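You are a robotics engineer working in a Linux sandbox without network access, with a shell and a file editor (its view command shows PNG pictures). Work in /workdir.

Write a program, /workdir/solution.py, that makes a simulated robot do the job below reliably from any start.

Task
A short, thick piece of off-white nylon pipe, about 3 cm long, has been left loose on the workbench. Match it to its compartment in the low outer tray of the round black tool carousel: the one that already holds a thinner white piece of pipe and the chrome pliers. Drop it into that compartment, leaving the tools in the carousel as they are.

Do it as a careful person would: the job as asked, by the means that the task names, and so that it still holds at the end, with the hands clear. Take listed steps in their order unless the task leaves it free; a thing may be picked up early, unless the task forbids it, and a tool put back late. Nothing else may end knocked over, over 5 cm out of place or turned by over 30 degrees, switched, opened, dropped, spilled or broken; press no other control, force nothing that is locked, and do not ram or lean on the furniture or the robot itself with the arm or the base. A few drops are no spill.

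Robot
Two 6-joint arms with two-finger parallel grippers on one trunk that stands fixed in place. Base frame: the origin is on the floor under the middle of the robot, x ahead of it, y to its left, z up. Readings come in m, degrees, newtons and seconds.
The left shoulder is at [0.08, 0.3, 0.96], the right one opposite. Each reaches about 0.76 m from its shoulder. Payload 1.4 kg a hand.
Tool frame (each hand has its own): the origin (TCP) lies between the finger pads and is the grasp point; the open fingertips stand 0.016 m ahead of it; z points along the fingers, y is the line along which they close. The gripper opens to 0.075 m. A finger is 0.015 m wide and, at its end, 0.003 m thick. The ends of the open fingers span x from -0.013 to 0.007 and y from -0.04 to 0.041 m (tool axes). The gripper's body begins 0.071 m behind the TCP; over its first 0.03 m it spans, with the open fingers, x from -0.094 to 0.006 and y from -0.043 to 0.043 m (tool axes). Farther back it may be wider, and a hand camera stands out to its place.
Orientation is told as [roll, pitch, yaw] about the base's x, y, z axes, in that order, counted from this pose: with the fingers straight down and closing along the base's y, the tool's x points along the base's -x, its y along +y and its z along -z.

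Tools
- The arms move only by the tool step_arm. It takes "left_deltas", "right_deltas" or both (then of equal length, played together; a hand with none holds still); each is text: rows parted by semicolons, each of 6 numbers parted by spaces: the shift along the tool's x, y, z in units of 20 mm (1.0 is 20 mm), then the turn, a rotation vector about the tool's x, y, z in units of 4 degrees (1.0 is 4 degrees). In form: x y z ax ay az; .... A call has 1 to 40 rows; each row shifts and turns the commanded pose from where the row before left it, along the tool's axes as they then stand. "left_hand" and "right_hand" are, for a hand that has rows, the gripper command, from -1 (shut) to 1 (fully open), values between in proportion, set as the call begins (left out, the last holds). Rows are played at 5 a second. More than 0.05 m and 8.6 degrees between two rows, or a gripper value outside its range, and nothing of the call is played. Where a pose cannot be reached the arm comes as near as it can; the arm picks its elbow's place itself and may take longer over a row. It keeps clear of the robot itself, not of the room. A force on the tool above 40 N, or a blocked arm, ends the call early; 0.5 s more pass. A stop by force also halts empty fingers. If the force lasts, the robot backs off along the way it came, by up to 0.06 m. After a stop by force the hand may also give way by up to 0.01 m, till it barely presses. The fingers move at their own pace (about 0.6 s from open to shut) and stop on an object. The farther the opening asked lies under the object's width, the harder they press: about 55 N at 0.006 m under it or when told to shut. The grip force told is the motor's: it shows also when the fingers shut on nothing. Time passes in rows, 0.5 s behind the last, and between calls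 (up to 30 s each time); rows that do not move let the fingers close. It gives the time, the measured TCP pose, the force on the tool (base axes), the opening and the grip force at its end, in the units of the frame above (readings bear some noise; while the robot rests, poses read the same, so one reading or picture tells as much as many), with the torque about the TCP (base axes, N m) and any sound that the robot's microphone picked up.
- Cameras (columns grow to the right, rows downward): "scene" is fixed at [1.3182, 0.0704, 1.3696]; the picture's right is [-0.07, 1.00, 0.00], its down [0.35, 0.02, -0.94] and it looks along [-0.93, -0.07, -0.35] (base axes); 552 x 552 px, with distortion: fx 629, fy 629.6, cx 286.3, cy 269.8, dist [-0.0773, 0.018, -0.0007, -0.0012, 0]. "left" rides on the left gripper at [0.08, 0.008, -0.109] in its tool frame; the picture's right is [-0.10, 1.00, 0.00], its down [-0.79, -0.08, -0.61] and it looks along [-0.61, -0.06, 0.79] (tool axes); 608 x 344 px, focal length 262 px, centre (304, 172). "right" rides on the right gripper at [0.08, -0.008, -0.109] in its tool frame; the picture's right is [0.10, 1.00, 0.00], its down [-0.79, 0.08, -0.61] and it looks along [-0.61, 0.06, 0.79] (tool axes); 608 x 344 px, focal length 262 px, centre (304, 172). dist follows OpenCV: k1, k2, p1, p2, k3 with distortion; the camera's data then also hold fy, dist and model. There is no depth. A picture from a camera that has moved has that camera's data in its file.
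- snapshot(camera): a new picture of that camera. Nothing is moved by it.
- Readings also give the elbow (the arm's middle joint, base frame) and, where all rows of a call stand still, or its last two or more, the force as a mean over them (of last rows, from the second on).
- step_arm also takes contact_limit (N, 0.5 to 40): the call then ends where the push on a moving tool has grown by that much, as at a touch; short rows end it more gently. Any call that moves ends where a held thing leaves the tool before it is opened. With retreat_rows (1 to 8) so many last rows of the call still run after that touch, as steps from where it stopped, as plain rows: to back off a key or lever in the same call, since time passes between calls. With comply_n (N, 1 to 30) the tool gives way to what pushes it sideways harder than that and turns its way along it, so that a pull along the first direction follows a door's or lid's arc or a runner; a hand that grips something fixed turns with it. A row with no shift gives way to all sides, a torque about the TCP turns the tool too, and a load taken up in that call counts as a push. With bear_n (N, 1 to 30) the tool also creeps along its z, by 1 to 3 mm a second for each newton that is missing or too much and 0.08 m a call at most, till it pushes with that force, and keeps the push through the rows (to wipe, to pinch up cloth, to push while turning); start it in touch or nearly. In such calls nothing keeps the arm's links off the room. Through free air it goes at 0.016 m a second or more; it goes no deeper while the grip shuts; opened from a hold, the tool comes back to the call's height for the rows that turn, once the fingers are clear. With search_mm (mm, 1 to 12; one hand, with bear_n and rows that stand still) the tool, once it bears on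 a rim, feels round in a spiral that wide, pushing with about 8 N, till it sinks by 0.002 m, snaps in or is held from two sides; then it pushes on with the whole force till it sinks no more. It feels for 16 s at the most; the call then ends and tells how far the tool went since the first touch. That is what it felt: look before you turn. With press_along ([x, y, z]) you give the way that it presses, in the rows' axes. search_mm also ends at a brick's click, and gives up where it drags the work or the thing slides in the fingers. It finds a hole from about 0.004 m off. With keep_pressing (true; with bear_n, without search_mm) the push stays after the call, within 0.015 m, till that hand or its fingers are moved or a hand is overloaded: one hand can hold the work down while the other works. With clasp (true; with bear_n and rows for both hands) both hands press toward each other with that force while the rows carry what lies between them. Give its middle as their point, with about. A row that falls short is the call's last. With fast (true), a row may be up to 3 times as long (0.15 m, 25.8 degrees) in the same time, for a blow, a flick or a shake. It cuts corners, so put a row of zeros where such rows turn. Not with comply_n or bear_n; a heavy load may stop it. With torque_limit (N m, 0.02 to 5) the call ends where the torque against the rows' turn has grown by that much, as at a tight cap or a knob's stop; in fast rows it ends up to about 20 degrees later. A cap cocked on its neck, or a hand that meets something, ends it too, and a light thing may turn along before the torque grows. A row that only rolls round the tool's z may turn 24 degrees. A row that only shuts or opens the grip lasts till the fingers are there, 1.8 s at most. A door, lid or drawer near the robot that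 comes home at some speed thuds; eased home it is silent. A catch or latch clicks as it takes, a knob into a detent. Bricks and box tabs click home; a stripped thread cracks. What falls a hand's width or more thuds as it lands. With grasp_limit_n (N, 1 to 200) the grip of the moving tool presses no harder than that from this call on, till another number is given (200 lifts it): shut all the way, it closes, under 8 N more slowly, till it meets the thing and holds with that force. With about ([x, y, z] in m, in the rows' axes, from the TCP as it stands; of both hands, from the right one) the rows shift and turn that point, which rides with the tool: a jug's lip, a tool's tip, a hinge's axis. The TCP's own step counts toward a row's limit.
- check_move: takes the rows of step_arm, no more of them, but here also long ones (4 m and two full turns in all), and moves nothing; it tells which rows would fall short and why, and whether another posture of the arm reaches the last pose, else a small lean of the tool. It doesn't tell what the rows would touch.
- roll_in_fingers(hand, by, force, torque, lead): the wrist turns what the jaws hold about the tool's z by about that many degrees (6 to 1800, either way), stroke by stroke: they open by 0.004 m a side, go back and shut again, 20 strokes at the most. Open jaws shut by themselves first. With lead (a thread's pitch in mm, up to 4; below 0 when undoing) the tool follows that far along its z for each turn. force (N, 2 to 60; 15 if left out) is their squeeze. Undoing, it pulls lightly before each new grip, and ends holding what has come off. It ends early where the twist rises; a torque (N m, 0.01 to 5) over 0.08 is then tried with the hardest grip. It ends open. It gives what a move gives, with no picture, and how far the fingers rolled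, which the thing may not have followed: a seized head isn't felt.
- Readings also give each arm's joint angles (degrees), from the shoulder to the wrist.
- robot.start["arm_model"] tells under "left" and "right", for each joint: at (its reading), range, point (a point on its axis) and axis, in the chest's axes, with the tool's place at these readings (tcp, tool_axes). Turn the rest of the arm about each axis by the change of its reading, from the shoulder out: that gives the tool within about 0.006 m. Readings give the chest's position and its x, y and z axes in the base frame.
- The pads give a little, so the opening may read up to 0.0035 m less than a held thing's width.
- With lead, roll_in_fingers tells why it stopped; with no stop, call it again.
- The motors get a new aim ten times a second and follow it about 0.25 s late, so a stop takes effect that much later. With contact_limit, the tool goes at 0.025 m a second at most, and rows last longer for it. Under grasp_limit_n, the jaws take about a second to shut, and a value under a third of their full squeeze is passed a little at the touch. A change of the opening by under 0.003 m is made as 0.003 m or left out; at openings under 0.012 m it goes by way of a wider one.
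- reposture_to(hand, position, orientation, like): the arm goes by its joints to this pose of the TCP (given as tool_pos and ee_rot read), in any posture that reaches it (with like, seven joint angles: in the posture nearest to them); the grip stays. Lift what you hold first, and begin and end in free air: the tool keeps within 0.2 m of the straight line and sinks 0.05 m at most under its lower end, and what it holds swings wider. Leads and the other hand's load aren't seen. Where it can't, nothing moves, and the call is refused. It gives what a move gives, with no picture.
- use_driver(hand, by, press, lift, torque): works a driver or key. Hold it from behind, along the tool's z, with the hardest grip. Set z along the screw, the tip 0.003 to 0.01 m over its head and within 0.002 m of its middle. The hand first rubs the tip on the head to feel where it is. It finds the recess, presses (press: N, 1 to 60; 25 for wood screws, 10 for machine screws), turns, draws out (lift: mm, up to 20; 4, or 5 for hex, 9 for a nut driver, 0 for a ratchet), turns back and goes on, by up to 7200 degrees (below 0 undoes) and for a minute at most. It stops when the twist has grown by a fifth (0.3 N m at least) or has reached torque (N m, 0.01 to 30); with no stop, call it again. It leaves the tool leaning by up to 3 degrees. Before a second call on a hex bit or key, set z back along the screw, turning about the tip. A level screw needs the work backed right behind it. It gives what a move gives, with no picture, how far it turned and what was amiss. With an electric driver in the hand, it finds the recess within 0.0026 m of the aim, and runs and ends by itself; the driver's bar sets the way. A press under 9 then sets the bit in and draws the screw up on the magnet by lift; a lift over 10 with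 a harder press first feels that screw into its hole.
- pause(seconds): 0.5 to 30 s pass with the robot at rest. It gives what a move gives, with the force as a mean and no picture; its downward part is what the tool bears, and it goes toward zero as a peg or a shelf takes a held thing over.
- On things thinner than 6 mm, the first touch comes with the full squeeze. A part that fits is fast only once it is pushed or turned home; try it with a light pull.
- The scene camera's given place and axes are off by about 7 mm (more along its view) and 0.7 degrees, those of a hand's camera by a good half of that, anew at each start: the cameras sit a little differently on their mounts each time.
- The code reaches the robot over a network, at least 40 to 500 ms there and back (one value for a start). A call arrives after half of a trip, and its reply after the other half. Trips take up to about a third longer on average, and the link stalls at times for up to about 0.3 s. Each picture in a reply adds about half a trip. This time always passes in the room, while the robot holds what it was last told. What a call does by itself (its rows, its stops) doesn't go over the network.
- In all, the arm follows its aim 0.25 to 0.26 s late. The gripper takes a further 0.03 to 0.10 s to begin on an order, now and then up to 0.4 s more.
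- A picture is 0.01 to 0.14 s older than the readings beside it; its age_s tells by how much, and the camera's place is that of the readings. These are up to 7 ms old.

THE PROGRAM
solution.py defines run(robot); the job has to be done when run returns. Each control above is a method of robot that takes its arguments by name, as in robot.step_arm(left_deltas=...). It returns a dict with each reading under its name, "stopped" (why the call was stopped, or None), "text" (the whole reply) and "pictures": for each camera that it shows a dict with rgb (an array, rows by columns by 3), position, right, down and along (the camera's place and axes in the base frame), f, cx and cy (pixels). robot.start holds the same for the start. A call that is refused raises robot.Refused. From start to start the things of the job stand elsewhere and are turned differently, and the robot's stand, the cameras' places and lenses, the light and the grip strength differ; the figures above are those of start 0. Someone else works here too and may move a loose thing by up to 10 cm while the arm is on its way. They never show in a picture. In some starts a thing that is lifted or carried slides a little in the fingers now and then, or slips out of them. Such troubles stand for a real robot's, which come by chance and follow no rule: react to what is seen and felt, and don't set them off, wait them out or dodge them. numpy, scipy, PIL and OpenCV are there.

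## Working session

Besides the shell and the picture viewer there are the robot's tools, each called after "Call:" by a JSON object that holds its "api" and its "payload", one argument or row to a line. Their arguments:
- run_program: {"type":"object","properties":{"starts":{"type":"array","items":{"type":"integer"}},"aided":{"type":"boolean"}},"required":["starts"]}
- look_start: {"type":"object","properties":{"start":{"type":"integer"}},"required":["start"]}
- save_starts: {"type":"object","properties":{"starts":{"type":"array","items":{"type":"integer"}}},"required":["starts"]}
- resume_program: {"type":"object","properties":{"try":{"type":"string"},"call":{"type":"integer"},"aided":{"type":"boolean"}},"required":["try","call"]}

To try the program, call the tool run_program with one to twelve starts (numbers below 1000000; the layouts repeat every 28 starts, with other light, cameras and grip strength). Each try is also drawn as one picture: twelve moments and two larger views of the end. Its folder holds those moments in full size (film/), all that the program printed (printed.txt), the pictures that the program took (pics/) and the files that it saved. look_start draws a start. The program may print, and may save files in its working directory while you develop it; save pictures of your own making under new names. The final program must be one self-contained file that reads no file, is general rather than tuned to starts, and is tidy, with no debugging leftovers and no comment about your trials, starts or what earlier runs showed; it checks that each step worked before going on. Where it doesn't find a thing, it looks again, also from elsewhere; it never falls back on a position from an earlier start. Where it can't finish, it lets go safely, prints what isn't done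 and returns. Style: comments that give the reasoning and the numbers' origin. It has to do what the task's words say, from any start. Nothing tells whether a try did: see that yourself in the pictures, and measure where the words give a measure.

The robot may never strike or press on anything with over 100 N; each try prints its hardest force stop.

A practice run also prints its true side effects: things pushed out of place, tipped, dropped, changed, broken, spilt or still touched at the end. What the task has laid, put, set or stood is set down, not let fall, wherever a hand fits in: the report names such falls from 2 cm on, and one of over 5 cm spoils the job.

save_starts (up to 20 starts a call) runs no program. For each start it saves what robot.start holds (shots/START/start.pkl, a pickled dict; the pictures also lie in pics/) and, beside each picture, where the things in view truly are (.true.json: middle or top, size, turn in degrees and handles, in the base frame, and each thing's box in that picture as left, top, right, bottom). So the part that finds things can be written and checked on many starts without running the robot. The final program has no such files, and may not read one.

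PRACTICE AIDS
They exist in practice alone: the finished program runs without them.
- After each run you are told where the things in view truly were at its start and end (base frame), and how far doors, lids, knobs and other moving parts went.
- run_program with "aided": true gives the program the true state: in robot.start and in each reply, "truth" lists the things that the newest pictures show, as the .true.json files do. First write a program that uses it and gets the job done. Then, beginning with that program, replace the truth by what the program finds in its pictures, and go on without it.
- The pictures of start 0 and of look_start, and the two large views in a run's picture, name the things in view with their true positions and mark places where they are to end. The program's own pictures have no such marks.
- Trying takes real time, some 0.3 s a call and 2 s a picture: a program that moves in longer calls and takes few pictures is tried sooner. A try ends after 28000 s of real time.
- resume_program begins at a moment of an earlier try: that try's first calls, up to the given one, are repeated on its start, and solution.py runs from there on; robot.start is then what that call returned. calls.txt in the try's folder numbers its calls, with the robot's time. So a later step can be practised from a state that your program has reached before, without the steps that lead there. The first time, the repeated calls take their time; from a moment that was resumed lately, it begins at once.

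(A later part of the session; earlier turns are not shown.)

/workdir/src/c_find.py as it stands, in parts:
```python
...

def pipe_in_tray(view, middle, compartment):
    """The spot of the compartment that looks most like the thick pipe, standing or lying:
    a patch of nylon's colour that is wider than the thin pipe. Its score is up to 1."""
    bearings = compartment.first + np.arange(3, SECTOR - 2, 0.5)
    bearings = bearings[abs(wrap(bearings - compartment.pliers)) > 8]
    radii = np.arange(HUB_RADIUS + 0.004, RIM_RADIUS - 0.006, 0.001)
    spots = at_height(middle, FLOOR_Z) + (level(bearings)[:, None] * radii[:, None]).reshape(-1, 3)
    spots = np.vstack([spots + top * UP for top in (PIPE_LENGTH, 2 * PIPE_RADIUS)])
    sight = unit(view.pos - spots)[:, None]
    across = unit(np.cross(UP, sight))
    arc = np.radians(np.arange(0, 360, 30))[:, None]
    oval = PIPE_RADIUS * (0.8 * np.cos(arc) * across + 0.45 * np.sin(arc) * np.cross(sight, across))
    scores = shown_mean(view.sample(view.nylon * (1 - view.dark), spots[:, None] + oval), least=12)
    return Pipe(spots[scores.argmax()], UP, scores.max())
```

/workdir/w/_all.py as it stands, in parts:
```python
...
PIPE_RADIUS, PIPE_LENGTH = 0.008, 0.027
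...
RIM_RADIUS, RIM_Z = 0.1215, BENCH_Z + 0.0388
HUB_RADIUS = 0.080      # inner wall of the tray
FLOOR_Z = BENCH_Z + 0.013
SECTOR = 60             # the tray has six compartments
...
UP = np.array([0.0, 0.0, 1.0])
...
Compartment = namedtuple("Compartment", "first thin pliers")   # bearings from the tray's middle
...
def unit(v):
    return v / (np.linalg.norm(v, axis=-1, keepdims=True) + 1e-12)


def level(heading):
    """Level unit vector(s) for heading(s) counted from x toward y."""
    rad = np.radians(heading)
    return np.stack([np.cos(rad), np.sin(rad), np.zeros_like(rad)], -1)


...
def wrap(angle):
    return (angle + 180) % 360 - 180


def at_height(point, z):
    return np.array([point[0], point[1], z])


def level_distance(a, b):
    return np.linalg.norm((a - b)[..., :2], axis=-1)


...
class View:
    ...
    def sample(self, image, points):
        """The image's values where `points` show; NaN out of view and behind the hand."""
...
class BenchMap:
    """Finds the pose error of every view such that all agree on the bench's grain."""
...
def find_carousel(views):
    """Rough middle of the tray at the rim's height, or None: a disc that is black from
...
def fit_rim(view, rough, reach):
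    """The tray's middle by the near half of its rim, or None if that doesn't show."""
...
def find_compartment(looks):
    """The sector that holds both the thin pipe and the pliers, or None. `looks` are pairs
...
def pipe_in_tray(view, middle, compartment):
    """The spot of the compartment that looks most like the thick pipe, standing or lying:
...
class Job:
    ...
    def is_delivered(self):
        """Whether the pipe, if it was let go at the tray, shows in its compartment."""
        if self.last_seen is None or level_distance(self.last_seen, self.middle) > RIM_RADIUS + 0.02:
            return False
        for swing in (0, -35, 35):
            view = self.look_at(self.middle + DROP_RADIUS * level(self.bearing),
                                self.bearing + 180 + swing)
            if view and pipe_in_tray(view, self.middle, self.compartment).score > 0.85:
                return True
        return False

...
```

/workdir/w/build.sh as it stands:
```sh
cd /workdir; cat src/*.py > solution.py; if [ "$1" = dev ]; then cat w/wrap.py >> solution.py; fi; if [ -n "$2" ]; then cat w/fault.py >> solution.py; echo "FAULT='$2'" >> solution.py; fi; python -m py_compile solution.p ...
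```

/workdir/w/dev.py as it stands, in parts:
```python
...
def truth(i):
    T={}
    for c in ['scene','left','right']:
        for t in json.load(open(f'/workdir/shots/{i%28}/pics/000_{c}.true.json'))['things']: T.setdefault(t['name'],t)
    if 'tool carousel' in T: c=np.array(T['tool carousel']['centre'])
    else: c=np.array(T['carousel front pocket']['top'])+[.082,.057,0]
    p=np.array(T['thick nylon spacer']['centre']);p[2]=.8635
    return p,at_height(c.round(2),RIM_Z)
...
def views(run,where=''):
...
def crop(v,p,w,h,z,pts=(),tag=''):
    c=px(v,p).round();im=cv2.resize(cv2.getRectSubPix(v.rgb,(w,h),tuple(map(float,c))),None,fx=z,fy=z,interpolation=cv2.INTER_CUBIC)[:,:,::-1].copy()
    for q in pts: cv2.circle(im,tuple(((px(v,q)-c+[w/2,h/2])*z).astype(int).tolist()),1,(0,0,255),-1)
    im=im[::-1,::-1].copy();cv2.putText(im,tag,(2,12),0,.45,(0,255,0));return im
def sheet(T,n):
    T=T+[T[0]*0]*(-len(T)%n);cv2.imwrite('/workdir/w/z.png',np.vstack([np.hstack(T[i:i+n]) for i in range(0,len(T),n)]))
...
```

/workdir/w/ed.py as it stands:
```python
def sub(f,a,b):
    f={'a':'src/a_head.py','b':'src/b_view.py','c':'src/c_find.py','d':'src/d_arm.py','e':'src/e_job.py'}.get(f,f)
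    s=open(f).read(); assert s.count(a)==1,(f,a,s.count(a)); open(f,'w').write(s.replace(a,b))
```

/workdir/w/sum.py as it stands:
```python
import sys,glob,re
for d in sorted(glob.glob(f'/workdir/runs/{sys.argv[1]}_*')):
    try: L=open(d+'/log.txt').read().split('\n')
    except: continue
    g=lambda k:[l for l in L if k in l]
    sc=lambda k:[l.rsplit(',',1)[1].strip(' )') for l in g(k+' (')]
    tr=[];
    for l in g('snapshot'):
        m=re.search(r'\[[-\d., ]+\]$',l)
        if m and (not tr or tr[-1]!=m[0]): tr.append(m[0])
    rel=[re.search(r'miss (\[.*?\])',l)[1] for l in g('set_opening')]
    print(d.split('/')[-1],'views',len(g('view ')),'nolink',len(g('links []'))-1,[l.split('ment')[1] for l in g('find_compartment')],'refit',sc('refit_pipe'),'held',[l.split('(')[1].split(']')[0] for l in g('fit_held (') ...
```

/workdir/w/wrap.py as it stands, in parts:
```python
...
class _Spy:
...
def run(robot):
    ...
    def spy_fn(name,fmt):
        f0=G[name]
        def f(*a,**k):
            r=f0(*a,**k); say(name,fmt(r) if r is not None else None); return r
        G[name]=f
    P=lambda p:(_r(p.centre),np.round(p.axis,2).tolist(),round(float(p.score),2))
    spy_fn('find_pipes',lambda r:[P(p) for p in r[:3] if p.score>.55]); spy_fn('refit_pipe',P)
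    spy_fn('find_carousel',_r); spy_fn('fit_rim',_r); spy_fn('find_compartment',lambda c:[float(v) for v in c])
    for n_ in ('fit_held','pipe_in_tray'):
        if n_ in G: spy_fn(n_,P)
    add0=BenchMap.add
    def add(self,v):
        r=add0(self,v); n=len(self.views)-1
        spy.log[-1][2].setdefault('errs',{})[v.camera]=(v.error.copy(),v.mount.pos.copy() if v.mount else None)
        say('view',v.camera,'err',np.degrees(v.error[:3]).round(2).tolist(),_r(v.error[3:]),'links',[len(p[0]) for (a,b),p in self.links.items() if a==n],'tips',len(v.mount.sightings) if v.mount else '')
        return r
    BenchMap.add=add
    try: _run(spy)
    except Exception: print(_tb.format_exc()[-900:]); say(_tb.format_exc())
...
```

```bash
cd /workdir && cat > w/margin.py <<'E'
exec(open('w/dev.py').read())
import re
cap={}
def tr(frame,ev,arg):
    if frame.f_code.co_name in('find_compartment','fit_rim','find_carousel'):
        def loc(f,e,a):
            if e=='return': cap.update(f.f_locals)
            return loc
        return loc
for d in sorted(sum([glob.glob(f'runs/{g}*') for g in sys.argv[1:]],[])):
    run=d.split('/')[1];V=views(run)[:10];sys.settrace(tr)
    m=find_carousel(V[5:8]);a=cap['score'].max();looks=[];rs=[];m0=m
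    for v in V[8:10]:
        m=fit_rim(v,m,.02);rs.append(cap['score'].max());looks.append((v,m))
    c=find_compartment(looks);sys.settrace(None)
    b=cap['bearings'];t=cap['thin'];dv=cap['dividers']
    e=max(pipe_in_tray(v,m,c).score for v,m in looks)
    print(run,'car %.2f off %.0f rim %.2f %.2f thin %.2f next %.2f@%.0f pl %.2f div %.2f next %.2f empty %.2f'%(a,level_distance(m,m0)*1e3,*rs,t.max(),t[abs(b-198)>10].max(),b[abs(b-198)>10][t[abs(b-198)>10].argmax()],cap['pliers'].max(),dv.max(),dv[abs(b-180)>6].max(),e),[float(x) for x in c])
E
python w/margin.py 007 008 009 010
```

```text
007_start0 car 2.31 off 1 rim 0.70 0.66 thin 1.54 next 0.49@150 pl 0.85 div 0.75 next 0.03 empty 0.80 [179.5, 197.5, 185.0]
007_start25 car 2.06 off 2 rim 0.64 0.64 thin 1.51 next 0.30@140 pl 0.83 div 1.24 next 0.29 empty 0.91 [180.0, 197.0, 184.5]
007_start26 car 2.32 off 1 rim 0.62 0.64 thin 1.47 next 0.69@139 pl 0.91 div 0.65 next 0.10 empty 0.83 [180.5, 197.5, 182.5]
007_start4 car 2.16 off 2 rim 0.71 0.68 thin 1.38 next 0.31@152 pl 0.74 div 0.62 next 0.04 empty 0.71 [179.5, 197.5, 181.0]
008_start1 car 2.47 off 9 rim 0.63 0.64 thin 1.51 next 0.43@140 pl 0.87 div 1.15 next 0.12 empty 0.81 [178.5, 197.5, 183.0]
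008_start14 car 2.35 off 1 rim 0.70 0.67 thin 1.71 next 0.54@148 pl 0.86 div 0.85 next 0.05 empty 0.73 [179.0, 197.5, 183.5]
008_start19 car 2.53 off 5 rim 0.58 0.61 thin 1.42 next 0.61@140 pl 0.81 div 0.77 next 0.08 empty 0.87 [180.0, 197.5, 184.0]
008_start2 car 2.44 off 6 rim 0.69 0.67 thin 1.57 next 0.43@146 pl 0.94 div 1.52 next 0.24 empty 0.79 [180.0, 197.5, 182.0]
008_start20 car 2.17 off 4 rim 0.65 0.66 thin 1.52 next 0.53@298 pl 0.89 div 0.72 next 0.04 empty 0.83 [179.0, 197.5, 183.5]
008_start21 car 2.58 off 2 rim 0.69 0.66 thin 1.66 next 0.56@140 pl 0.92 div 1.21 next 0.06 empty 0.81 [179.0, 197.5, 182.0]
008_start22 car 2.51 off 6 rim 0.65 0.66 thin 1.61 next 0.45@140 pl 0.88 div 0.98 next 0.04 empty 0.85 [179.0, 197.5, 183.0]
008_start27 car 2.12 off 5 rim 0.73 0.67 thin 1.74 next 0.54@300 pl 0.85 div 1.14 next 0.07 empty 0.71 [179.0, 197.5, 182.5]
009_start10 car 2.16 off 6 rim 0.66 0.65 thin 1.44 next 0.40@144 pl 0.92 div 1.16 next 0.15 empty 0.84 [180.0, 197.5, 182.5]
009_start11 car 2.21 off 7 rim 0.67 0.69 thin 1.63 next 0.45@122 pl 0.93 div 0.79 next 0.13 empty 0.80 [180.5, 198.0, 183.0]
009_start12 car 2.35 off 3 rim 0.64 0.65 thin 1.45 next 0.35@299 pl 0.86 div 0.78 next 0.05 empty 0.88 [179.5, 198.0, 181.5]
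009_start3 car 2.54 off 3 rim 0.62 0.62 thin 1.47 next 0.27@140 pl 0.86 div 0.85 next 0.06 empty 0.89 [179.5, 197.5, 184.0]
009_start5 car 2.37 off 4 rim 0.73 0.66 thin 1.46 next 0.48@153 pl 0.88 div 1.04 next 0.05 empty 0.71 [179.0, 198.0, 182.0]
009_start7 car 2.25 off 2 rim 0.67 0.66 thin 1.47 next 0.48@299 pl 0.84 div 0.78 next 0.08 empty 0.82 [179.5, 197.5, 183.5]
009_start8 car 2.35 off 1 rim 0.70 0.65 thin 1.72 next 0.49@150 pl 0.90 div 0.75 next 0.17 empty 0.77 [179.5, 197.5, 182.5]
009_start9 car 2.39 off 5 rim 0.68 0.64 thin 1.54 next 0.34@334 pl 0.76 div 1.48 next 0.34 empty 0.76 [179.5, 197.5, 182.0]
010_start11 car 2.22 off 5 rim 0.69 0.69 thin 1.59 next 0.41@94 pl 0.93 div 1.03 next 0.12 empty 0.83 [180.0, 198.0, 182.5]
010_start13 car 2.64 off 0 rim 0.71 0.66 thin 1.45 next 0.39@94 pl 0.75 div 0.91 next 0.17 empty 0.83 [180.0, 198.0, 187.0]
010_start15 car 2.28 off 6 rim 0.68 0.64 thin 1.43 next 0.44@147 pl 0.94 div 0.55 next 0.09 empty 0.86 [180.0, 198.0, 182.5]
010_start16 car 2.43 off 3 rim 0.67 0.68 thin 1.52 next 0.56@140 pl 0.90 div 1.54 next 0.17 empty 0.86 [179.0, 197.5, 184.5]
010_start17 car 2.11 off 13 rim 0.61 0.62 thin 1.25 next 0.39@140 pl 0.89 div 0.56 next 0.11 empty 0.92 [179.0, 197.5, 185.0]
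010_start18 car 2.28 off 7 rim 0.67 0.63 thin 1.53 next 0.37@146 pl 0.74 div 1.01 next 0.26 empty 0.82 [179.5, 198.0, 183.5]
010_start23 car 2.33 off 4 rim 0.69 0.66 thin 1.49 next 0.50@298 pl 0.87 div 1.21 next 0.09 empty 0.76 [179.0, 197.5, 181.5]
010_start24 car 2.45 off 6 rim 0.69 0.64 thin 1.64 next 0.32@92 pl 0.77 div 1.03 next 0.16 empty 0.80 [178.5, 197.5, 183.0]
```

```bash
cd /workdir && cat > w/mk.py <<'E'
exec(open('w/dev.py').read())
out=[]
for d in sorted(glob.glob('runs/00[789]_*')+glob.glob('runs/01[012]_*')):
    run=d.split('/')[1];V=views(run);L=open(d+'/log.txt').read().split('\n')
    c=Compartment(*eval([l for l in L if 'find_compartment' in l][0].split('ment')[1]))
    R=[np.array(eval(l.split('fit_rim')[1]))/1000 for l in L if 'fit_rim [' in l]
    for v in V[8:10]: out.append((v,R[1],c,0))
    for v in V:
        if 'is_delivered' in v.where: out.append((v,(R[1]+R[-1])/2,c,int(level_distance(np.array(v.truth['centre']),R[1])<.12)))
for v,*_ in out: v.mount=None
pickle.dump(out,open('w/tray.pkl','wb'))
E
python w/mk.py; cat > w/q.py <<'E'
exec(open('w/dev.py').read())
D=pickle.load(open('w/tray.pkl','rb'))
R=[(pipe_in_tray(v,m,c),v,t) for v,m,c,t in D]
E=sorted([r for r in R if not r[2]],key=lambda r:-r[0].score);F=sorted([r for r in R if r[2]],key=lambda r:r[0].score)
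print(len(E),len(F),np.round([r[0].score for r in E[:10]],2),np.round([r[0].score for r in F],2))
sheet([crop(v,p.centre,70,60,3,[p.centre],'%s %d %.2f'%(v.run,v.n,p.score)) for p,v,t in E[:12]+F[:6]],6)
E
python w/q.py
```

```text
79 36 [0.92 0.9  0.89 0.88 0.88 0.87 0.87 0.86 0.86 0.86] [1. 1. 1. 1. 1. 1. 1. 1. 1. 1. 1. 1. 1. 1. 1. 1. 1. 1. 1. 1. 1. 1. 1. 1. 1. 1. 1. 1. 1. 1. 1. 1. 1. 1. 1. 1.]
```

View /workdir/w/z.png

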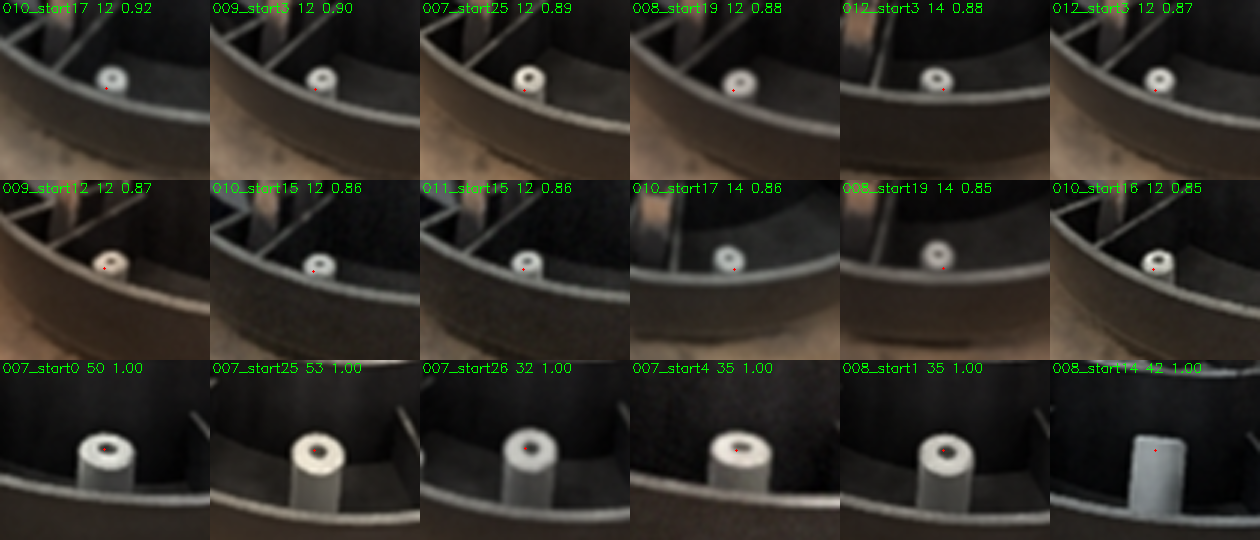

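```bash
cd /workdir && python - <<'E'
exec(open('w/ed.py').read())
s=open('src/c_find.py').read()
a=s.index('def pipe_in_tray')
s=s[:a]+'''def shows_in_tray(view, middle, compartment):
    """Whether the thick pipe stands or lies in the compartment: apart from the pliers and
    the thin pipe there is a light patch of nylon's colour, too wide for the thin pipe."""
    bearings = compartment.first + np.arange(3, SECTOR - 2, 0.5)
    for taken in (compartment.pliers, compartment.thin):
        bearings = bearings[abs(wrap(bearings - taken)) > 7]   # two pipes' radii make 7 degrees
    radii = np.arange(HUB_RADIUS + 0.004, RIM_RADIUS - 0.006, 0.001)
    spots = at_height(middle, FLOOR_Z) + (level(bearings)[:, None] * radii[:, None]).reshape(-1, 3)
    spots = np.vstack([spots + top * UP for top in (PIPE_LENGTH, 2 * PIPE_RADIUS)])
    sight = unit(view.pos - spots)[:, None]
    across = unit(np.cross(UP, sight))
    arc = np.radians(np.arange(0, 360, 30))[:, None]
    oval = PIPE_RADIUS * (0.8 * np.cos(arc) * across + 0.45 * np.sin(arc) * np.cross(sight, across))
    return (view.sample(view.nylon * (1 - view.dark), spots[:, None] + oval) > 0.7).all(1).any()


'''
open('src/c_find.py','w').write(s)
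sub('e','if view and pipe_in_tray(view, self.middle, self.compartment).score > 0.85:','if view and shows_in_tray(view, self.middle, self.compartment):')
sub('w/wrap.py',"    add0=BenchMap.add","    spy_fn('shows_in_tray',bool)\n    add0=BenchMap.add")
sub('w/sum.py',"sc('pipe_in_tray')","[l.split()[-1] for l in g('shows_in_tray')]")
E
cat > w/q.py <<'E'
exec(open('w/dev.py').read())
D=pickle.load(open('w/tray.pkl','rb'))
from collections import Counter
print(Counter((bool(shows_in_tray(v,m,c)),t) for v,m,c,t in D))
E
python w/q.py; sh w/build.sh dev
```

```text
Counter({(False, 0): 79, (True, 1): 36})
1300 solution.py
```

Call:
{"api": "run_program", "payload": {
  "starts": [55,83,111,42,48,51],
  "aided": true
}}

```text
start 55: the program ran to its end; ended at 132 s after 49 calls; force stops 0; side effects: none; picture: runs/014_start55/film.png
truly, at the start (base frame, m): thick nylon spacer middle [0.656, 0.073, 0.863], turned -138.0 degrees; carousel front pocket top [0.668, -0.107, 0.863], turned -145.0 degrees; vice screw bar middle [0.355, -0.62, 0.896], turned to 0.0 degrees (shut 0.0, open 200.0); vice jaw middle [0.43, -0.62, 0.92], slid to 0.0 (shut 0.0, open 0.08); thin nylon spacer middle [0.643, -0.084, 0.875], turned -90.0 degrees; deck hatch plate middle [0.75, -0.36, 0.853], turned -90.0 degrees; chrome flat-nose pliers middle [0.663, -0.056, 0.939], turned -87.0 degrees; tray power lead middle [0.762, 0.305, 0.921], turned to 0.0 degrees (shut 0.0, open -25.0); steel probe middle [0.685, -0.074, 0.947], turned 117.0 degrees; flat-nose pliers handle middle [0.671, -0.056, 0.937], turned to -0.0 degrees (shut 0.0, open 28.0); flat precision screwdriver middle [0.747, -0.126, 0.96], turned 115.0 degrees; notched glue spreader middle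 [0.717, 0.066, 0.899], turned -163.0 degrees; round file middle [0.702, -0.055, 0.993], turned 115.0 degrees; wedge gauge middle [0.669, -0.003, 0.882], turned -65.0 degrees; steel parts dish middle [0.75, -0.53, 0.871], turned -90.0 degrees; mini tube cutter middle [0.742, 0.042, 0.875], turned -65.0 degrees
truly, at the end (base frame, m): thick nylon spacer middle [0.68, -0.117, 0.876], turned -122.0 degrees; carousel front pocket top [0.668, -0.107, 0.863], turned -145.0 degrees; vice screw bar middle [0.355, -0.62, 0.896], turned to 0.0 degrees (shut 0.0, open 200.0); vice jaw middle [0.43, -0.62, 0.92], slid to 0.0 (shut 0.0, open 0.08); tray power lead middle [0.762, 0.305, 0.921], turned to 0.0 degrees (shut 0.0, open -25.0)
truly, parts that move: vice screw bar turns from 0 (shut) to 200 (open) degrees: 0 at the start, 0 to 0 on the way, 0 at the end; vice jaw slides from 0 (shut) to 80 (open) mm: 0 at the start, 0 to 0 on the way, 0 at the end; tray power lead turns from 0 (shut) to -25 (open) degrees: 0 at the start, 0 to 0 on the way, 0 at the end; flat-nose pliers handle turns from 0 (shut) to 28 (open) degrees: -0 at the start, -0 to -0 on the way, -0 at the end; tool carousel turns from 0 (shut) to 360 (open) degrees: 0 at the start, 0 to 0 on the way, 0 at the end
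Done: the thick pipe is in the compartment with the thin pipe and the pliers.

start 83: the program ran to its end; ended at 119 s after 49 calls; force stops 0; side effects: none; picture: runs/014_start83/film.png
truly, at the start (base frame, m): thick nylon spacer middle [0.656, 0.073, 0.863], turned -138.0 degrees; carousel front pocket top [0.668, -0.107, 0.863], turned -145.0 degrees; vice screw bar middle [0.355, -0.62, 0.896], turned to 0.0 degrees (shut 0.0, open 200.0); vice jaw middle [0.43, -0.62, 0.92], slid to 0.0 (shut 0.0, open 0.08); deck hatch plate middle [0.75, -0.36, 0.853], turned -90.0 degrees; chrome flat-nose pliers middle [0.663, -0.056, 0.939], turned -87.0 degrees; tray power lead middle [0.762, 0.305, 0.921], turned to 0.0 degrees (shut 0.0, open -25.0); flat-nose pliers handle middle [0.671, -0.056, 0.937], turned to -0.0 degrees (shut 0.0, open 28.0); flat precision screwdriver middle [0.747, -0.126, 0.96], turned 115.0 degrees; notched glue spreader middle [0.717, 0.066, 0.899], turned -163.0 degrees; round file middle [0.702, -0.055, 0.993], turned 115.0 degrees; wedge gauge middle [0.669, -0.003, 0.882], turned -65.0 degrees; steel parts dish middle [0.75, -0.53, 0.871], turned -90.0 degrees; mini tube cutter middle [0.742, 0.042, 0.875], turned -65.0 degrees; tool carousel middle [0.75, -0.05, 0.894], turned to 0.0 degrees (shut 0.0, open 360.0); flux brush middle [0.728, 0.034, 0.969], turned 115.0 degrees
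truly, at the end (base frame, m): thick nylon spacer middle [0.682, -0.111, 0.879], turned -120.0 degrees; carousel front pocket top [0.668, -0.107, 0.863], turned -145.0 degrees; vice screw bar middle [0.355, -0.62, 0.896], turned to 0.0 degrees (shut 0.0, open 200.0); vice jaw middle [0.43, -0.62, 0.92], slid to 0.0 (shut 0.0, open 0.08); tray power lead middle [0.762, 0.305, 0.921], turned to 0.0 degrees (shut 0.0, open -25.0)
truly, parts that move: vice screw bar turns from 0 (shut) to 200 (open) degrees: 0 at the start, 0 to 0 on the way, 0 at the end; vice jaw slides from 0 (shut) to 80 (open) mm: 0 at the start, 0 to 0 on the way, 0 at the end; tray power lead turns from 0 (shut) to -25 (open) degrees: 0 at the start, 0 to 0 on the way, 0 at the end; flat-nose pliers handle turns from 0 (shut) to 28 (open) degrees: -0 at the start, -0 to -0 on the way, -0 at the end; tool carousel turns from 0 (shut) to 360 (open) degrees: 0 at the start, 0 to 0 on the way, 0 at the end
Done: the thick pipe is in the compartment with the thin pipe and the pliers.

start 111: the program ran to its end; ended at 114 s after 50 calls; force stops 0; side effects: none; picture: runs/014_start111/film.png
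truly, at the start (base frame, m): thick nylon spacer middle [0.656, 0.073, 0.863], turned -138.0 degrees; carousel front pocket top [0.668, -0.107, 0.863], turned -145.0 degrees; thin nylon spacer middle [0.643, -0.084, 0.875], turned -90.0 degrees; chrome flat-nose pliers middle [0.663, -0.056, 0.939], turned -87.0 degrees; tray power lead middle [0.762, 0.305, 0.921], turned to 0.0 degrees (shut 0.0, open -25.0); steel probe middle [0.685, -0.074, 0.947], turned 117.0 degrees; flat-nose pliers handle middle [0.671, -0.056, 0.937], turned to -0.0 degrees (shut 0.0, open 28.0); flat precision screwdriver middle [0.747, -0.126, 0.96], turned 115.0 degrees; notched glue spreader middle [0.717, 0.066, 0.899], turned -163.0 degrees; round file middle [0.702, -0.055, 0.993], turned 115.0 degrees; wedge gauge middle [0.669, -0.003, 0.882], turned -65.0 degrees; rudder servo wheel middle [0.808, 0.343, 0.954], turned to 0.0 degrees (shut 0.0, open 45.0); steel parts dish middle [0.75, -0.53, 0.871], turned -90.0 degrees; tool carousel middle [0.75, -0.05, 0.894], turned to 0.0 degrees (shut 0.0, open 360.0); flux brush middle [0.728, 0.034, 0.969], turned 115.0 degrees; plane servo wheel middle [0.832, 0.357, 0.953], turned to -0.0 degrees (shut 0.0, open 45.0)
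truly, at the end (base frame, m): thick nylon spacer middle [0.678, -0.117, 0.876], turned -121.0 degrees; carousel front pocket top [0.668, -0.107, 0.863], turned -145.0 degrees; vice screw bar middle [0.355, -0.62, 0.896], turned to 0.0 degrees (shut 0.0, open 200.0); vice jaw middle [0.43, -0.62, 0.92], slid to 0.0 (shut 0.0, open 0.08); tray power lead middle [0.762, 0.305, 0.921], turned to 0.0 degrees (shut 0.0, open -25.0)
truly, parts that move: tray power lead turns from 0 (shut) to -25 (open) degrees: 0 at the start, 0 to 0 on the way, 0 at the end; flat-nose pliers handle turns from 0 (shut) to 28 (open) degrees: -0 at the start, -0 to -0 on the way, -0 at the end; rudder servo wheel turns from 0 (shut) to 45 (open) degrees: 0 at the start, 0 to 0 on the way, 0 at the end; tool carousel turns from 0 (shut) to 360 (open) degrees: 0 at the start, 0 to 0 on the way, 0 at the end; plane servo wheel turns from 0 (shut) to 45 (open) degrees: -0 at the start, -0 to -0 on the way, -0 at the end; vice jaw slides from 0 (shut) to 80 (open) mm: 0 at the start, 0 to 0 on the way, 0 at the end; vice screw bar turns from 0 (shut) to 200 (open) degrees: 0 at the start, 0 to 0 on the way, 0 at the end
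Done: the thick pipe is in the compartment with the thin pipe and the pliers.

start 42: the program ran to its end; ended at 116 s after 49 calls; force stops 0; side effects: none; picture: runs/014_start42/film.png
truly, at the start (base frame, m): thick nylon spacer middle [0.609, 0.18, 0.863], turned -52.0 degrees; carousel front pocket top [0.668, -0.107, 0.863], turned -145.0 degrees; thin nylon spacer middle [0.643, -0.084, 0.875], turned -90.0 degrees; tray power lead middle [0.762, 0.305, 0.921], turned to 0.0 degrees (shut 0.0, open -25.0); chrome flat-nose pliers middle [0.663, -0.056, 0.939], turned -87.0 degrees; steel probe middle [0.685, -0.074, 0.947], turned 117.0 degrees; flat-nose pliers handle middle [0.671, -0.056, 0.937], turned to -0.0 degrees (shut 0.0, open 28.0); notched glue spreader middle [0.717, 0.066, 0.899], turned -163.0 degrees; flat precision screwdriver middle [0.747, -0.126, 0.96], turned 115.0 degrees; round file middle [0.702, -0.055, 0.993], turned 115.0 degrees; wedge gauge middle [0.669, -0.003, 0.882], turned -65.0 degrees; rudder servo wheel middle [0.808, 0.343, 0.954], turned to 0.0 degrees (shut 0.0, open 45.0); steel parts dish middle [0.75, -0.53, 0.871], turned -90.0 degrees; tool carousel middle [0.75, -0.05, 0.894], turned to 0.0 degrees (shut 0.0, open 360.0); flux brush middle [0.728, 0.034, 0.969], turned 115.0 degrees; thin hex key middle [0.822, 0.223, 0.851], turned -90.0 degrees
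truly, at the end (base frame, m): thick nylon spacer middle [0.675, -0.115, 0.876], turned -62.0 degrees; carousel front pocket top [0.668, -0.107, 0.863], turned -145.0 degrees; vice screw bar middle [0.355, -0.62, 0.896], turned to 0.0 degrees (shut 0.0, open 200.0); vice jaw middle [0.43, -0.62, 0.92], slid to 0.0 (shut 0.0, open 0.08)
truly, parts that move: tray power lead turns from 0 (shut) to -25 (open) degrees: 0 at the start, 0 to 0 on the way, 0 at the end; flat-nose pliers handle turns from 0 (shut) to 28 (open) degrees: -0 at the start, -0 to -0 on the way, -0 at the end; rudder servo wheel turns from 0 (shut) to 45 (open) degrees: 0 at the start, 0 to 0 on the way, 0 at the end; tool carousel turns from 0 (shut) to 360 (open) degrees: 0 at the start, -0.4 to 0 on the way, -0.4 at the end; plane servo wheel turns from 0 (shut) to 45 (open) degrees: -0 at the start, -0 to -0 on the way, -0 at the end; vice jaw slides from 0 (shut) to 80 (open) mm: 0 at the start, 0 to 0 on the way, 0 at the end; vice screw bar turns from 0 (shut) to 200 (open) degrees: 0 at the start, 0 to 0 on the way, 0 at the end
Done: the thick pipe is in the compartment with the thin pipe and the pliers.

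start 48: the program ran to its end; ended at 152 s after 65 calls; force stops 0; side effects: none; picture: runs/014_start48/film.png
truly, at the start (base frame, m): thick nylon spacer middle [0.604, 0.19, 0.863], turned -128.0 degrees; carousel front pocket top [0.618, -0.057, 0.863], turned -145.0 degrees; notched glue spreader middle [0.667, 0.116, 0.899], turned -163.0 degrees; thin nylon spacer middle [0.593, -0.034, 0.875], turned -90.0 degrees; wedge gauge middle [0.619, 0.047, 0.882], turned -65.0 degrees; steel parts dish middle [0.7, -0.48, 0.871], turned -90.0 degrees; flux brush middle [0.678, 0.084, 0.969], turned 115.0 degrees; steel probe middle [0.635, -0.024, 0.947], turned 117.0 degrees; chrome flat-nose pliers middle [0.613, -0.006, 0.939], turned -87.0 degrees; flat-nose pliers handle middle [0.621, -0.006, 0.937], turned to -0.0 degrees (shut 0.0, open 28.0); wooden dowel middle [0.685, 0.075, 0.962], turned 114.0 degrees; brass nut middle [0.734, -0.468, 0.866], turned -67.0 degrees; rudder servo wheel middle [0.758, 0.393, 0.954], turned to 0.0 degrees (shut 0.0, open 45.0); flat precision screwdriver middle [0.697, -0.076, 0.96], turned 115.0 degrees; brass nut middle [0.73, -0.491, 0.866], turned -21.0 degrees; brass nut middle [0.726, -0.51, 0.866], turned -44.0 degrees
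truly, at the end (base frame, m): thick nylon spacer middle [0.627, -0.069, 0.876], turned -150.0 degrees; carousel front pocket top [0.618, -0.057, 0.863], turned -145.0 degrees; vice jaw middle [0.38, -0.57, 0.92], slid to 0.0 (shut 0.0, open 0.08); deck hatch plate middle [0.7, -0.31, 0.853], turned -90.0 degrees; steel parts dish middle [0.7, -0.48, 0.871], turned -90.0 degrees; rudder servo wheel middle [0.758, 0.393, 0.954], turned to 0.0 degrees (shut 0.0, open 45.0); notched glue spreader middle [0.667, 0.116, 0.899], turned -163.0 degrees
truly, parts that move: flat-nose pliers handle turns from 0 (shut) to 28 (open) degrees: -0 at the start, -0 to -0 on the way, -0 at the end; rudder servo wheel turns from 0 (shut) to 45 (open) degrees: 0 at the start, 0 to 0 on the way, 0 at the end; plane servo wheel turns from 0 (shut) to 45 (open) degrees: -0 at the start, -0 to -0 on the way, -0 at the end; tray power lead turns from 0 (shut) to -25 (open) degrees: 0 at the start, 0 to 0 on the way, 0 at the end; tool carousel turns from 0 (shut) to 360 (open) degrees: 0 at the start, 0 to 0 on the way, -0 at the end; vice jaw slides from 0 (shut) to 80 (open) mm: 0 at the start, 0 to 0 on the way, 0 at the end
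Trying again: the pipe is no longer under the hand.
Done: the thick pipe is in the compartment with the thin pipe and the pliers.

start 51: the program ran to its end; ended at 79 s after 34 calls; force stops 0; side effects: none; picture: runs/014_start51/film.png
truly, at the start (base frame, m): thick nylon spacer middle [0.603, 0.063, 0.863], turned 110.0 degrees; carousel front pocket top [0.668, -0.107, 0.863], turned -145.0 degrees; thin nylon spacer middle [0.643, -0.084, 0.875], turned -90.0 degrees; tray power lead middle [0.762, 0.305, 0.921], turned to 0.0 degrees (shut 0.0, open -25.0); chrome flat-nose pliers middle [0.663, -0.056, 0.939], turned -87.0 degrees; steel probe middle [0.685, -0.074, 0.947], turned 117.0 degrees; flat-nose pliers handle middle [0.671, -0.056, 0.937], turned to -0.0 degrees (shut 0.0, open 28.0); flat precision screwdriver middle [0.747, -0.126, 0.96], turned 115.0 degrees; round file middle [0.702, -0.055, 0.993], turned 115.0 degrees; wedge gauge middle [0.669, -0.003, 0.882], turned -65.0 degrees; rudder servo wheel middle [0.808, 0.343, 0.954], turned to 0.0 degrees (shut 0.0, open 45.0); steel parts dish middle [0.75, -0.53, 0.871], turned -90.0 degrees; flux brush middle [0.728, 0.034, 0.969], turned 115.0 degrees; tool carousel middle [0.75, -0.05, 0.894], turned to 0.0 degrees (shut 0.0, open 360.0); thin hex key middle [0.822, 0.223, 0.851], turned -90.0 degrees; small steel hex key middle [0.809, 0.167, 0.866], turned -54.0 degrees
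truly, at the end (base frame, m): thick nylon spacer middle [0.676, -0.122, 0.876], turned 117.0 degrees; carousel front pocket top [0.668, -0.107, 0.863], turned -145.0 degrees; vice screw bar middle [0.355, -0.62, 0.896], turned to 0.0 degrees (shut 0.0, open 200.0); vice jaw middle [0.43, -0.62, 0.92], slid to 0.0 (shut 0.0, open 0.08)
truly, parts that move: tray power lead turns from 0 (shut) to -25 (open) degrees: 0 at the start, 0 to 0 on the way, 0 at the end; flat-nose pliers handle turns from 0 (shut) to 28 (open) degrees: -0 at the start, -0 to -0 on the way, -0 at the end; rudder servo wheel turns from 0 (shut) to 45 (open) degrees: 0 at the start, 0 to 0 on the way, 0 at the end; tool carousel turns from 0 (shut) to 360 (open) degrees: 0 at the start, 0 to 0 on the way, 0 at the end; plane servo wheel turns from 0 (shut) to 45 (open) degrees: -0 at the start, -0 to -0 on the way, -0 at the end; vice screw bar turns from 0 (shut) to 200 (open) degrees: 0 at the start, 0 to 0 on the way, 0 at the end; vice jaw slides from 0 (shut) to 80 (open) mm: 0 at the start, 0 to 0 on the way, 0 at the end
Done: the thick pipe is in the compartment with the thin pipe and the pliers.
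```

```bash
cd /workdir && python w/sum.py 014 | cut -c1-330; for s in 42 83 51; do sed -n '/deliver\/travel/,$p' runs/014_start$s/log.txt | cut -c1-140 | head -16; grep fit_rim runs/014_start$s/log.txt | tr -d '\n'; echo; done
```

```text
014_start111 views 18 nolink 2 [' [180.0, 198.0, 183.5]'] refit ['0.98', '0.88'] held ['[8.8, -0.0, 16.8'] ['1.13'] tray ['True'] miss [0.4, 0.5, 1.1] [0.2, 0.4, -0.0] [0.6, -0.2, 0.4] [0.9, -0.4, 0.3] | [0.656, 0.073, 0.863] [0.529, -0.049, 0.863] [0.631, -0.158, 0.911] [0.678, -0.117, 0.876]
014_start42 views 18 nolink 0 [' [179.0, 197.5, 182.0]'] refit ['0.92', '0.9'] held ['[7.0, -0.0, 17.3'] ['1.15'] tray ['True'] miss [1.9, 0.1, 1.6] [0.6, 0.3, 0.4] [-0.8, -0.8, -0.2] [-0.1, 0.4, -1.7] | [0.609, 0.18, 0.863] [0.532, -0.048, 0.863] [0.63, -0.157, 0.914] [0.675, -0.115, 0.876]
014_start48 views 24 nolink 2 [' [179.5, 197.5, 182.5]'] refit ['0.02', '0.93', '0.89'] held ['[3.6, 0.0, 15.8'] ['1.09'] tray ['True'] miss [-2.0, 1.9, -1.7] [-1.3, 1.6, -0.8] [-1.4, -1.5, -2.2] [-0.4, -1.7, 0.0] | [0.604, 0.19, 0.863] [0.514, 0.221, 0.863] [0.479, 0.002, 0.863] [0.58, -0.11, 0.912] [0.627, -0.069, 0.876]
014_start51 views 15 nolink 4 [' [179.5, 197.5, 185.0]'] refit ['0.91'] held ['[3.5, -0.0, 14.2'] ['1.09'] tray ['True'] miss [-0.6, -0.6, -4.3] [1.1, -0.7, -0.5] | [0.603, 0.063, 0.863] [0.635, -0.16, 0.913] [0.676, -0.122, 0.876]
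014_start55 views 18 nolink 2 [' [179.0, 197.5, 182.0]'] refit ['0.98', '0.87'] held ['[5.5, 0.0, 16.1'] ['1.19'] tray ['True'] miss [0.6, -0.2, 0.6] [-0.5, 1.2, -1.5] [-0.6, -1.0, -0.6] [1.1, -0.5, 0.1] | [0.656, 0.073, 0.863] [0.527, -0.05, 0.863] [0.63, -0.157, 0.912] [0.68, -0.117, 0.876]
014_start83 views 18 nolink 0 [' [179.0, 197.5, 185.5]'] refit ['0.98', '0.89'] held ['[5.9, 0.0, 16.0'] ['1.13'] tray ['True'] miss [0.6, 0.5, 1.2] [-0.3, 0.2, -0.4] [-1.2, 0.9, -0.9] [-0.6, 0.6, 1.4] | [0.656, 0.073, 0.863] [0.527, -0.051, 0.863] [0.63, -0.16, 0.912] [0.682, -0.111, 0.879]
38 89.6 r deliver/travel 10 tip [621.7, -165.7, 883.6] miss [-0.9, -0.7, 1.3] F [-4.8, -0.1, 0.4] w 0.0145  
39 92.5 r deliver/creep 9 tip [629.8, -158.4, 913.9] miss [-0.2, -0.1, -1.2] F [-3.7, -1.6, -1.8] w 0.0145  
40 snapshot {'camera': 'right'} deliver [0.63, -0.157, 0.914]
      view right err [1.13, 1.51, 0.6] [1.5, -1.1, -3.8] links [17, 17, 13, 10, 13] tips 2
      fit_rim [751.0, -50.2, 888.8]
      fit_held ([7.0, -0.0, 17.3], [-0.77, 0.0, -0.64], 1.15)
41 96.7 r deliver/creep 15 tip [674.7, -118.0, 917.6] miss [-0.6, -0.1, 2.0] F [-7.3, -2.4, -1.1] w 0.0145  
42 99.5 r deliver/creep 10 tip [674.8, -118.4, 882.4] miss [-0.6, -0.4, 2.4] F [-0.8, -1.0, 2.0] w 0.0145  
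43 100.9 r deliver/creep 4 tip [674.5, -118.2, 879.4] miss [-0.9, -0.2, -0.6] F [0.2, -0.2, 1.4] w 0.0145  
44 103.0 r deliver/release/set_opening 6 tip [675.3, -117.6, 878.2] miss [-0.1, 0.4, -1.7] F [-0.9, -0.5, 0.2] w 0.0287  
45 105.9 r clear_hands/withdraw 8 tip [672.4, -120.2, 896.4] miss [-0.6, -0.6, -6.9] F [1.2, -0.3, -2.6] w 0.0287  
46 107.9 r clear_hands/withdraw 7 tip [622.5, -163.5, 938.9] miss [-0.7, 0.9, -4.4] F [5.0, 1.1, 0.1] w 0.0287  
47 110.1 r is_delivered/look_at/travel 5 tip [612.2, -157.6, 974.6] miss [-0.9, 1.0, 0.5] F [-8.1, -1.4, -2.7] w 0.0748  
48 snapshot {'camera': 'right'} is_delivered/look_at [0.675, -0.115, 0.876]
      view right err [1.13, 1.62, 0.47] [0.3, -1.5, -2.8] links [16, 26, 26, 32, 22] tips 2
      shows_in_tray True
      fit_rim [749.5, -50.0, 888.8]      fit_rim [749.5, -50.8, 888.8]      fit_rim [751.0, -50.2, 888.8]
39 93.2 r deliver/travel 10 tip [621.9, -166.8, 882.4] miss [-0.7, -0.8, 0.8] F [-5.8, -0.2, 0.1] w 0.0145  
40 96.1 r deliver/creep 9 tip [629.8, -159.7, 911.9] miss [-0.3, -0.4, -2.6] F [-3.6, -1.0, -0.7] w 0.0145  
41 snapshot {'camera': 'right'} deliver [0.63, -0.16, 0.912]
      view right err [-0.41, 0.96, 1.67] [-0.8, -2.3, -3.0] links [15, 15, 12, 15, 11] tips 2
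      fit_rim [751.0, -51.0, 888.8]
      fit_held ([5.9, 0.0, 16.0], [-0.77, -0.0, -0.64], 1.13)
42 100.7 r deliver/creep 15 tip [674.4, -118.8, 915.8] miss [-1.2, -0.2, 1.9] F [-8.2, -2.5, -0.8] w 0.0145  
43 103.5 r deliver/creep 10 tip [674.7, -118.3, 880.9] miss [-0.9, 0.3, 1.3] F [-0.3, -1.0, 1.4] w 0.0145  
44 105.7 r deliver/release/set_opening 6 tip [675.0, -118.1, 881.0] miss [-0.6, 0.6, 1.4] F [0.3, -0.4, 1.9] w 0.0286  
45 108.7 r clear_hands/withdraw 8 tip [671.7, -119.7, 899.8] miss [-1.1, 0.5, -6.3] F [0.1, -0.1, -2.3] w 0.0286  
46 110.9 r clear_hands/withdraw 7 tip [621.8, -163.9, 942.3] miss [-1.4, 1.3, -3.7] F [5.2, 1.4, 1.2] w 0.0286  
47 112.9 r is_delivered/look_at/travel 4 tip [630.3, -155.5, 961.5] miss [-0.3, 1.0, 5.0] F [-6.5, -0.7, -1.3] w 0.075  
48 snapshot {'camera': 'right'} is_delivered/look_at [0.682, -0.111, 0.879]
      view right err [-0.47, 0.94, 1.57] [-1.0, -2.6, -2.2] links [12, 25, 25, 21, 24] tips 2
      shows_in_tray True
49 118.5 r park/travel 21 tip [329.7, -379.5, 1009.1] miss [-0.3, 0.5, -0.9] F [3.6, -0.3, 1.2] w 0.075  
      fit_rim [748.8, -51.0, 888.8]      fit_rim [749.3, -52.0, 888.8]      fit_rim [751.0, -51.0, 888.8]
24 53.5 r deliver/travel 18 tip [626.1, -168.1, 878.5] miss [-0.6, -1.5, 0.3] F [-6.3, -0.8, -0.9] w 0.0148  
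25 56.4 r deliver/creep 9 tip [634.1, -159.9, 908.7] miss [0.1, -0.1, -2.3] F [-4.6, -1.0, -1.7] w 0.0148  
26 snapshot {'camera': 'right'} deliver [0.635, -0.16, 0.913]
      view right err [0.6, -1.55, -1.01] [-3.2, -1.2, 7.4] links [11, 10, 8] tips 1
      fit_rim [750.5, -49.5, 888.8]
      fit_held ([3.5, -0.0, 14.2], [-0.77, 0.0, -0.64], 1.09)
27 60.8 r deliver/creep 15 tip [677.3, -118.7, 912.4] miss [-0.1, -0.4, 1.4] F [-9.1, -2.0, 0.0] w 0.0148  
28 63.5 r deliver/creep 9 tip [678.2, -118.9, 880.0] miss [0.8, -0.6, 0.3] F [-1.8, -0.5, 1.2] w 0.0148  
29 65.7 r deliver/release/set_opening 6 tip [678.5, -119.0, 879.1] miss [1.1, -0.7, -0.5] F [0.4, 0.5, 2.6] w 0.0289  
30 68.7 r clear_hands/withdraw 8 tip [676.7, -121.4, 896.2] miss [0.5, -0.4, -7.9] F [0.6, 0.8, -2.6] w 0.0289  
31 70.9 r clear_hands/withdraw 7 tip [627.2, -165.7, 939.6] miss [0.4, 0.5, -4.5] F [7.7, 0.9, 0.5] w 0.0289  
32 73.6 r is_delivered/look_at/travel 6 tip [620.9, -153.9, 967.5] miss [1.3, -0.3, 1.7] F [-2.2, -0.4, -0.1] w 0.0749  
33 snapshot {'camera': 'right'} is_delivered/look_at [0.676, -0.122, 0.876]
      view right err [0.48, -1.82, -0.51] [-1.8, -0.6, 6.0] links [11, 6, 11] tips 1
      shows_in_tray True
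34 79.2 r park/travel 21 tip [330.8, -379.1, 1008.8] miss [0.8, 0.9, -1.2] F [2.3, -0.7, 2.2] w 0.0749  
      fit_rim [750.5, -49.7, 888.8]      fit_rim [752.2, -51.5, 888.8]      fit_rim [750.5, -49.5, 888.8]
```

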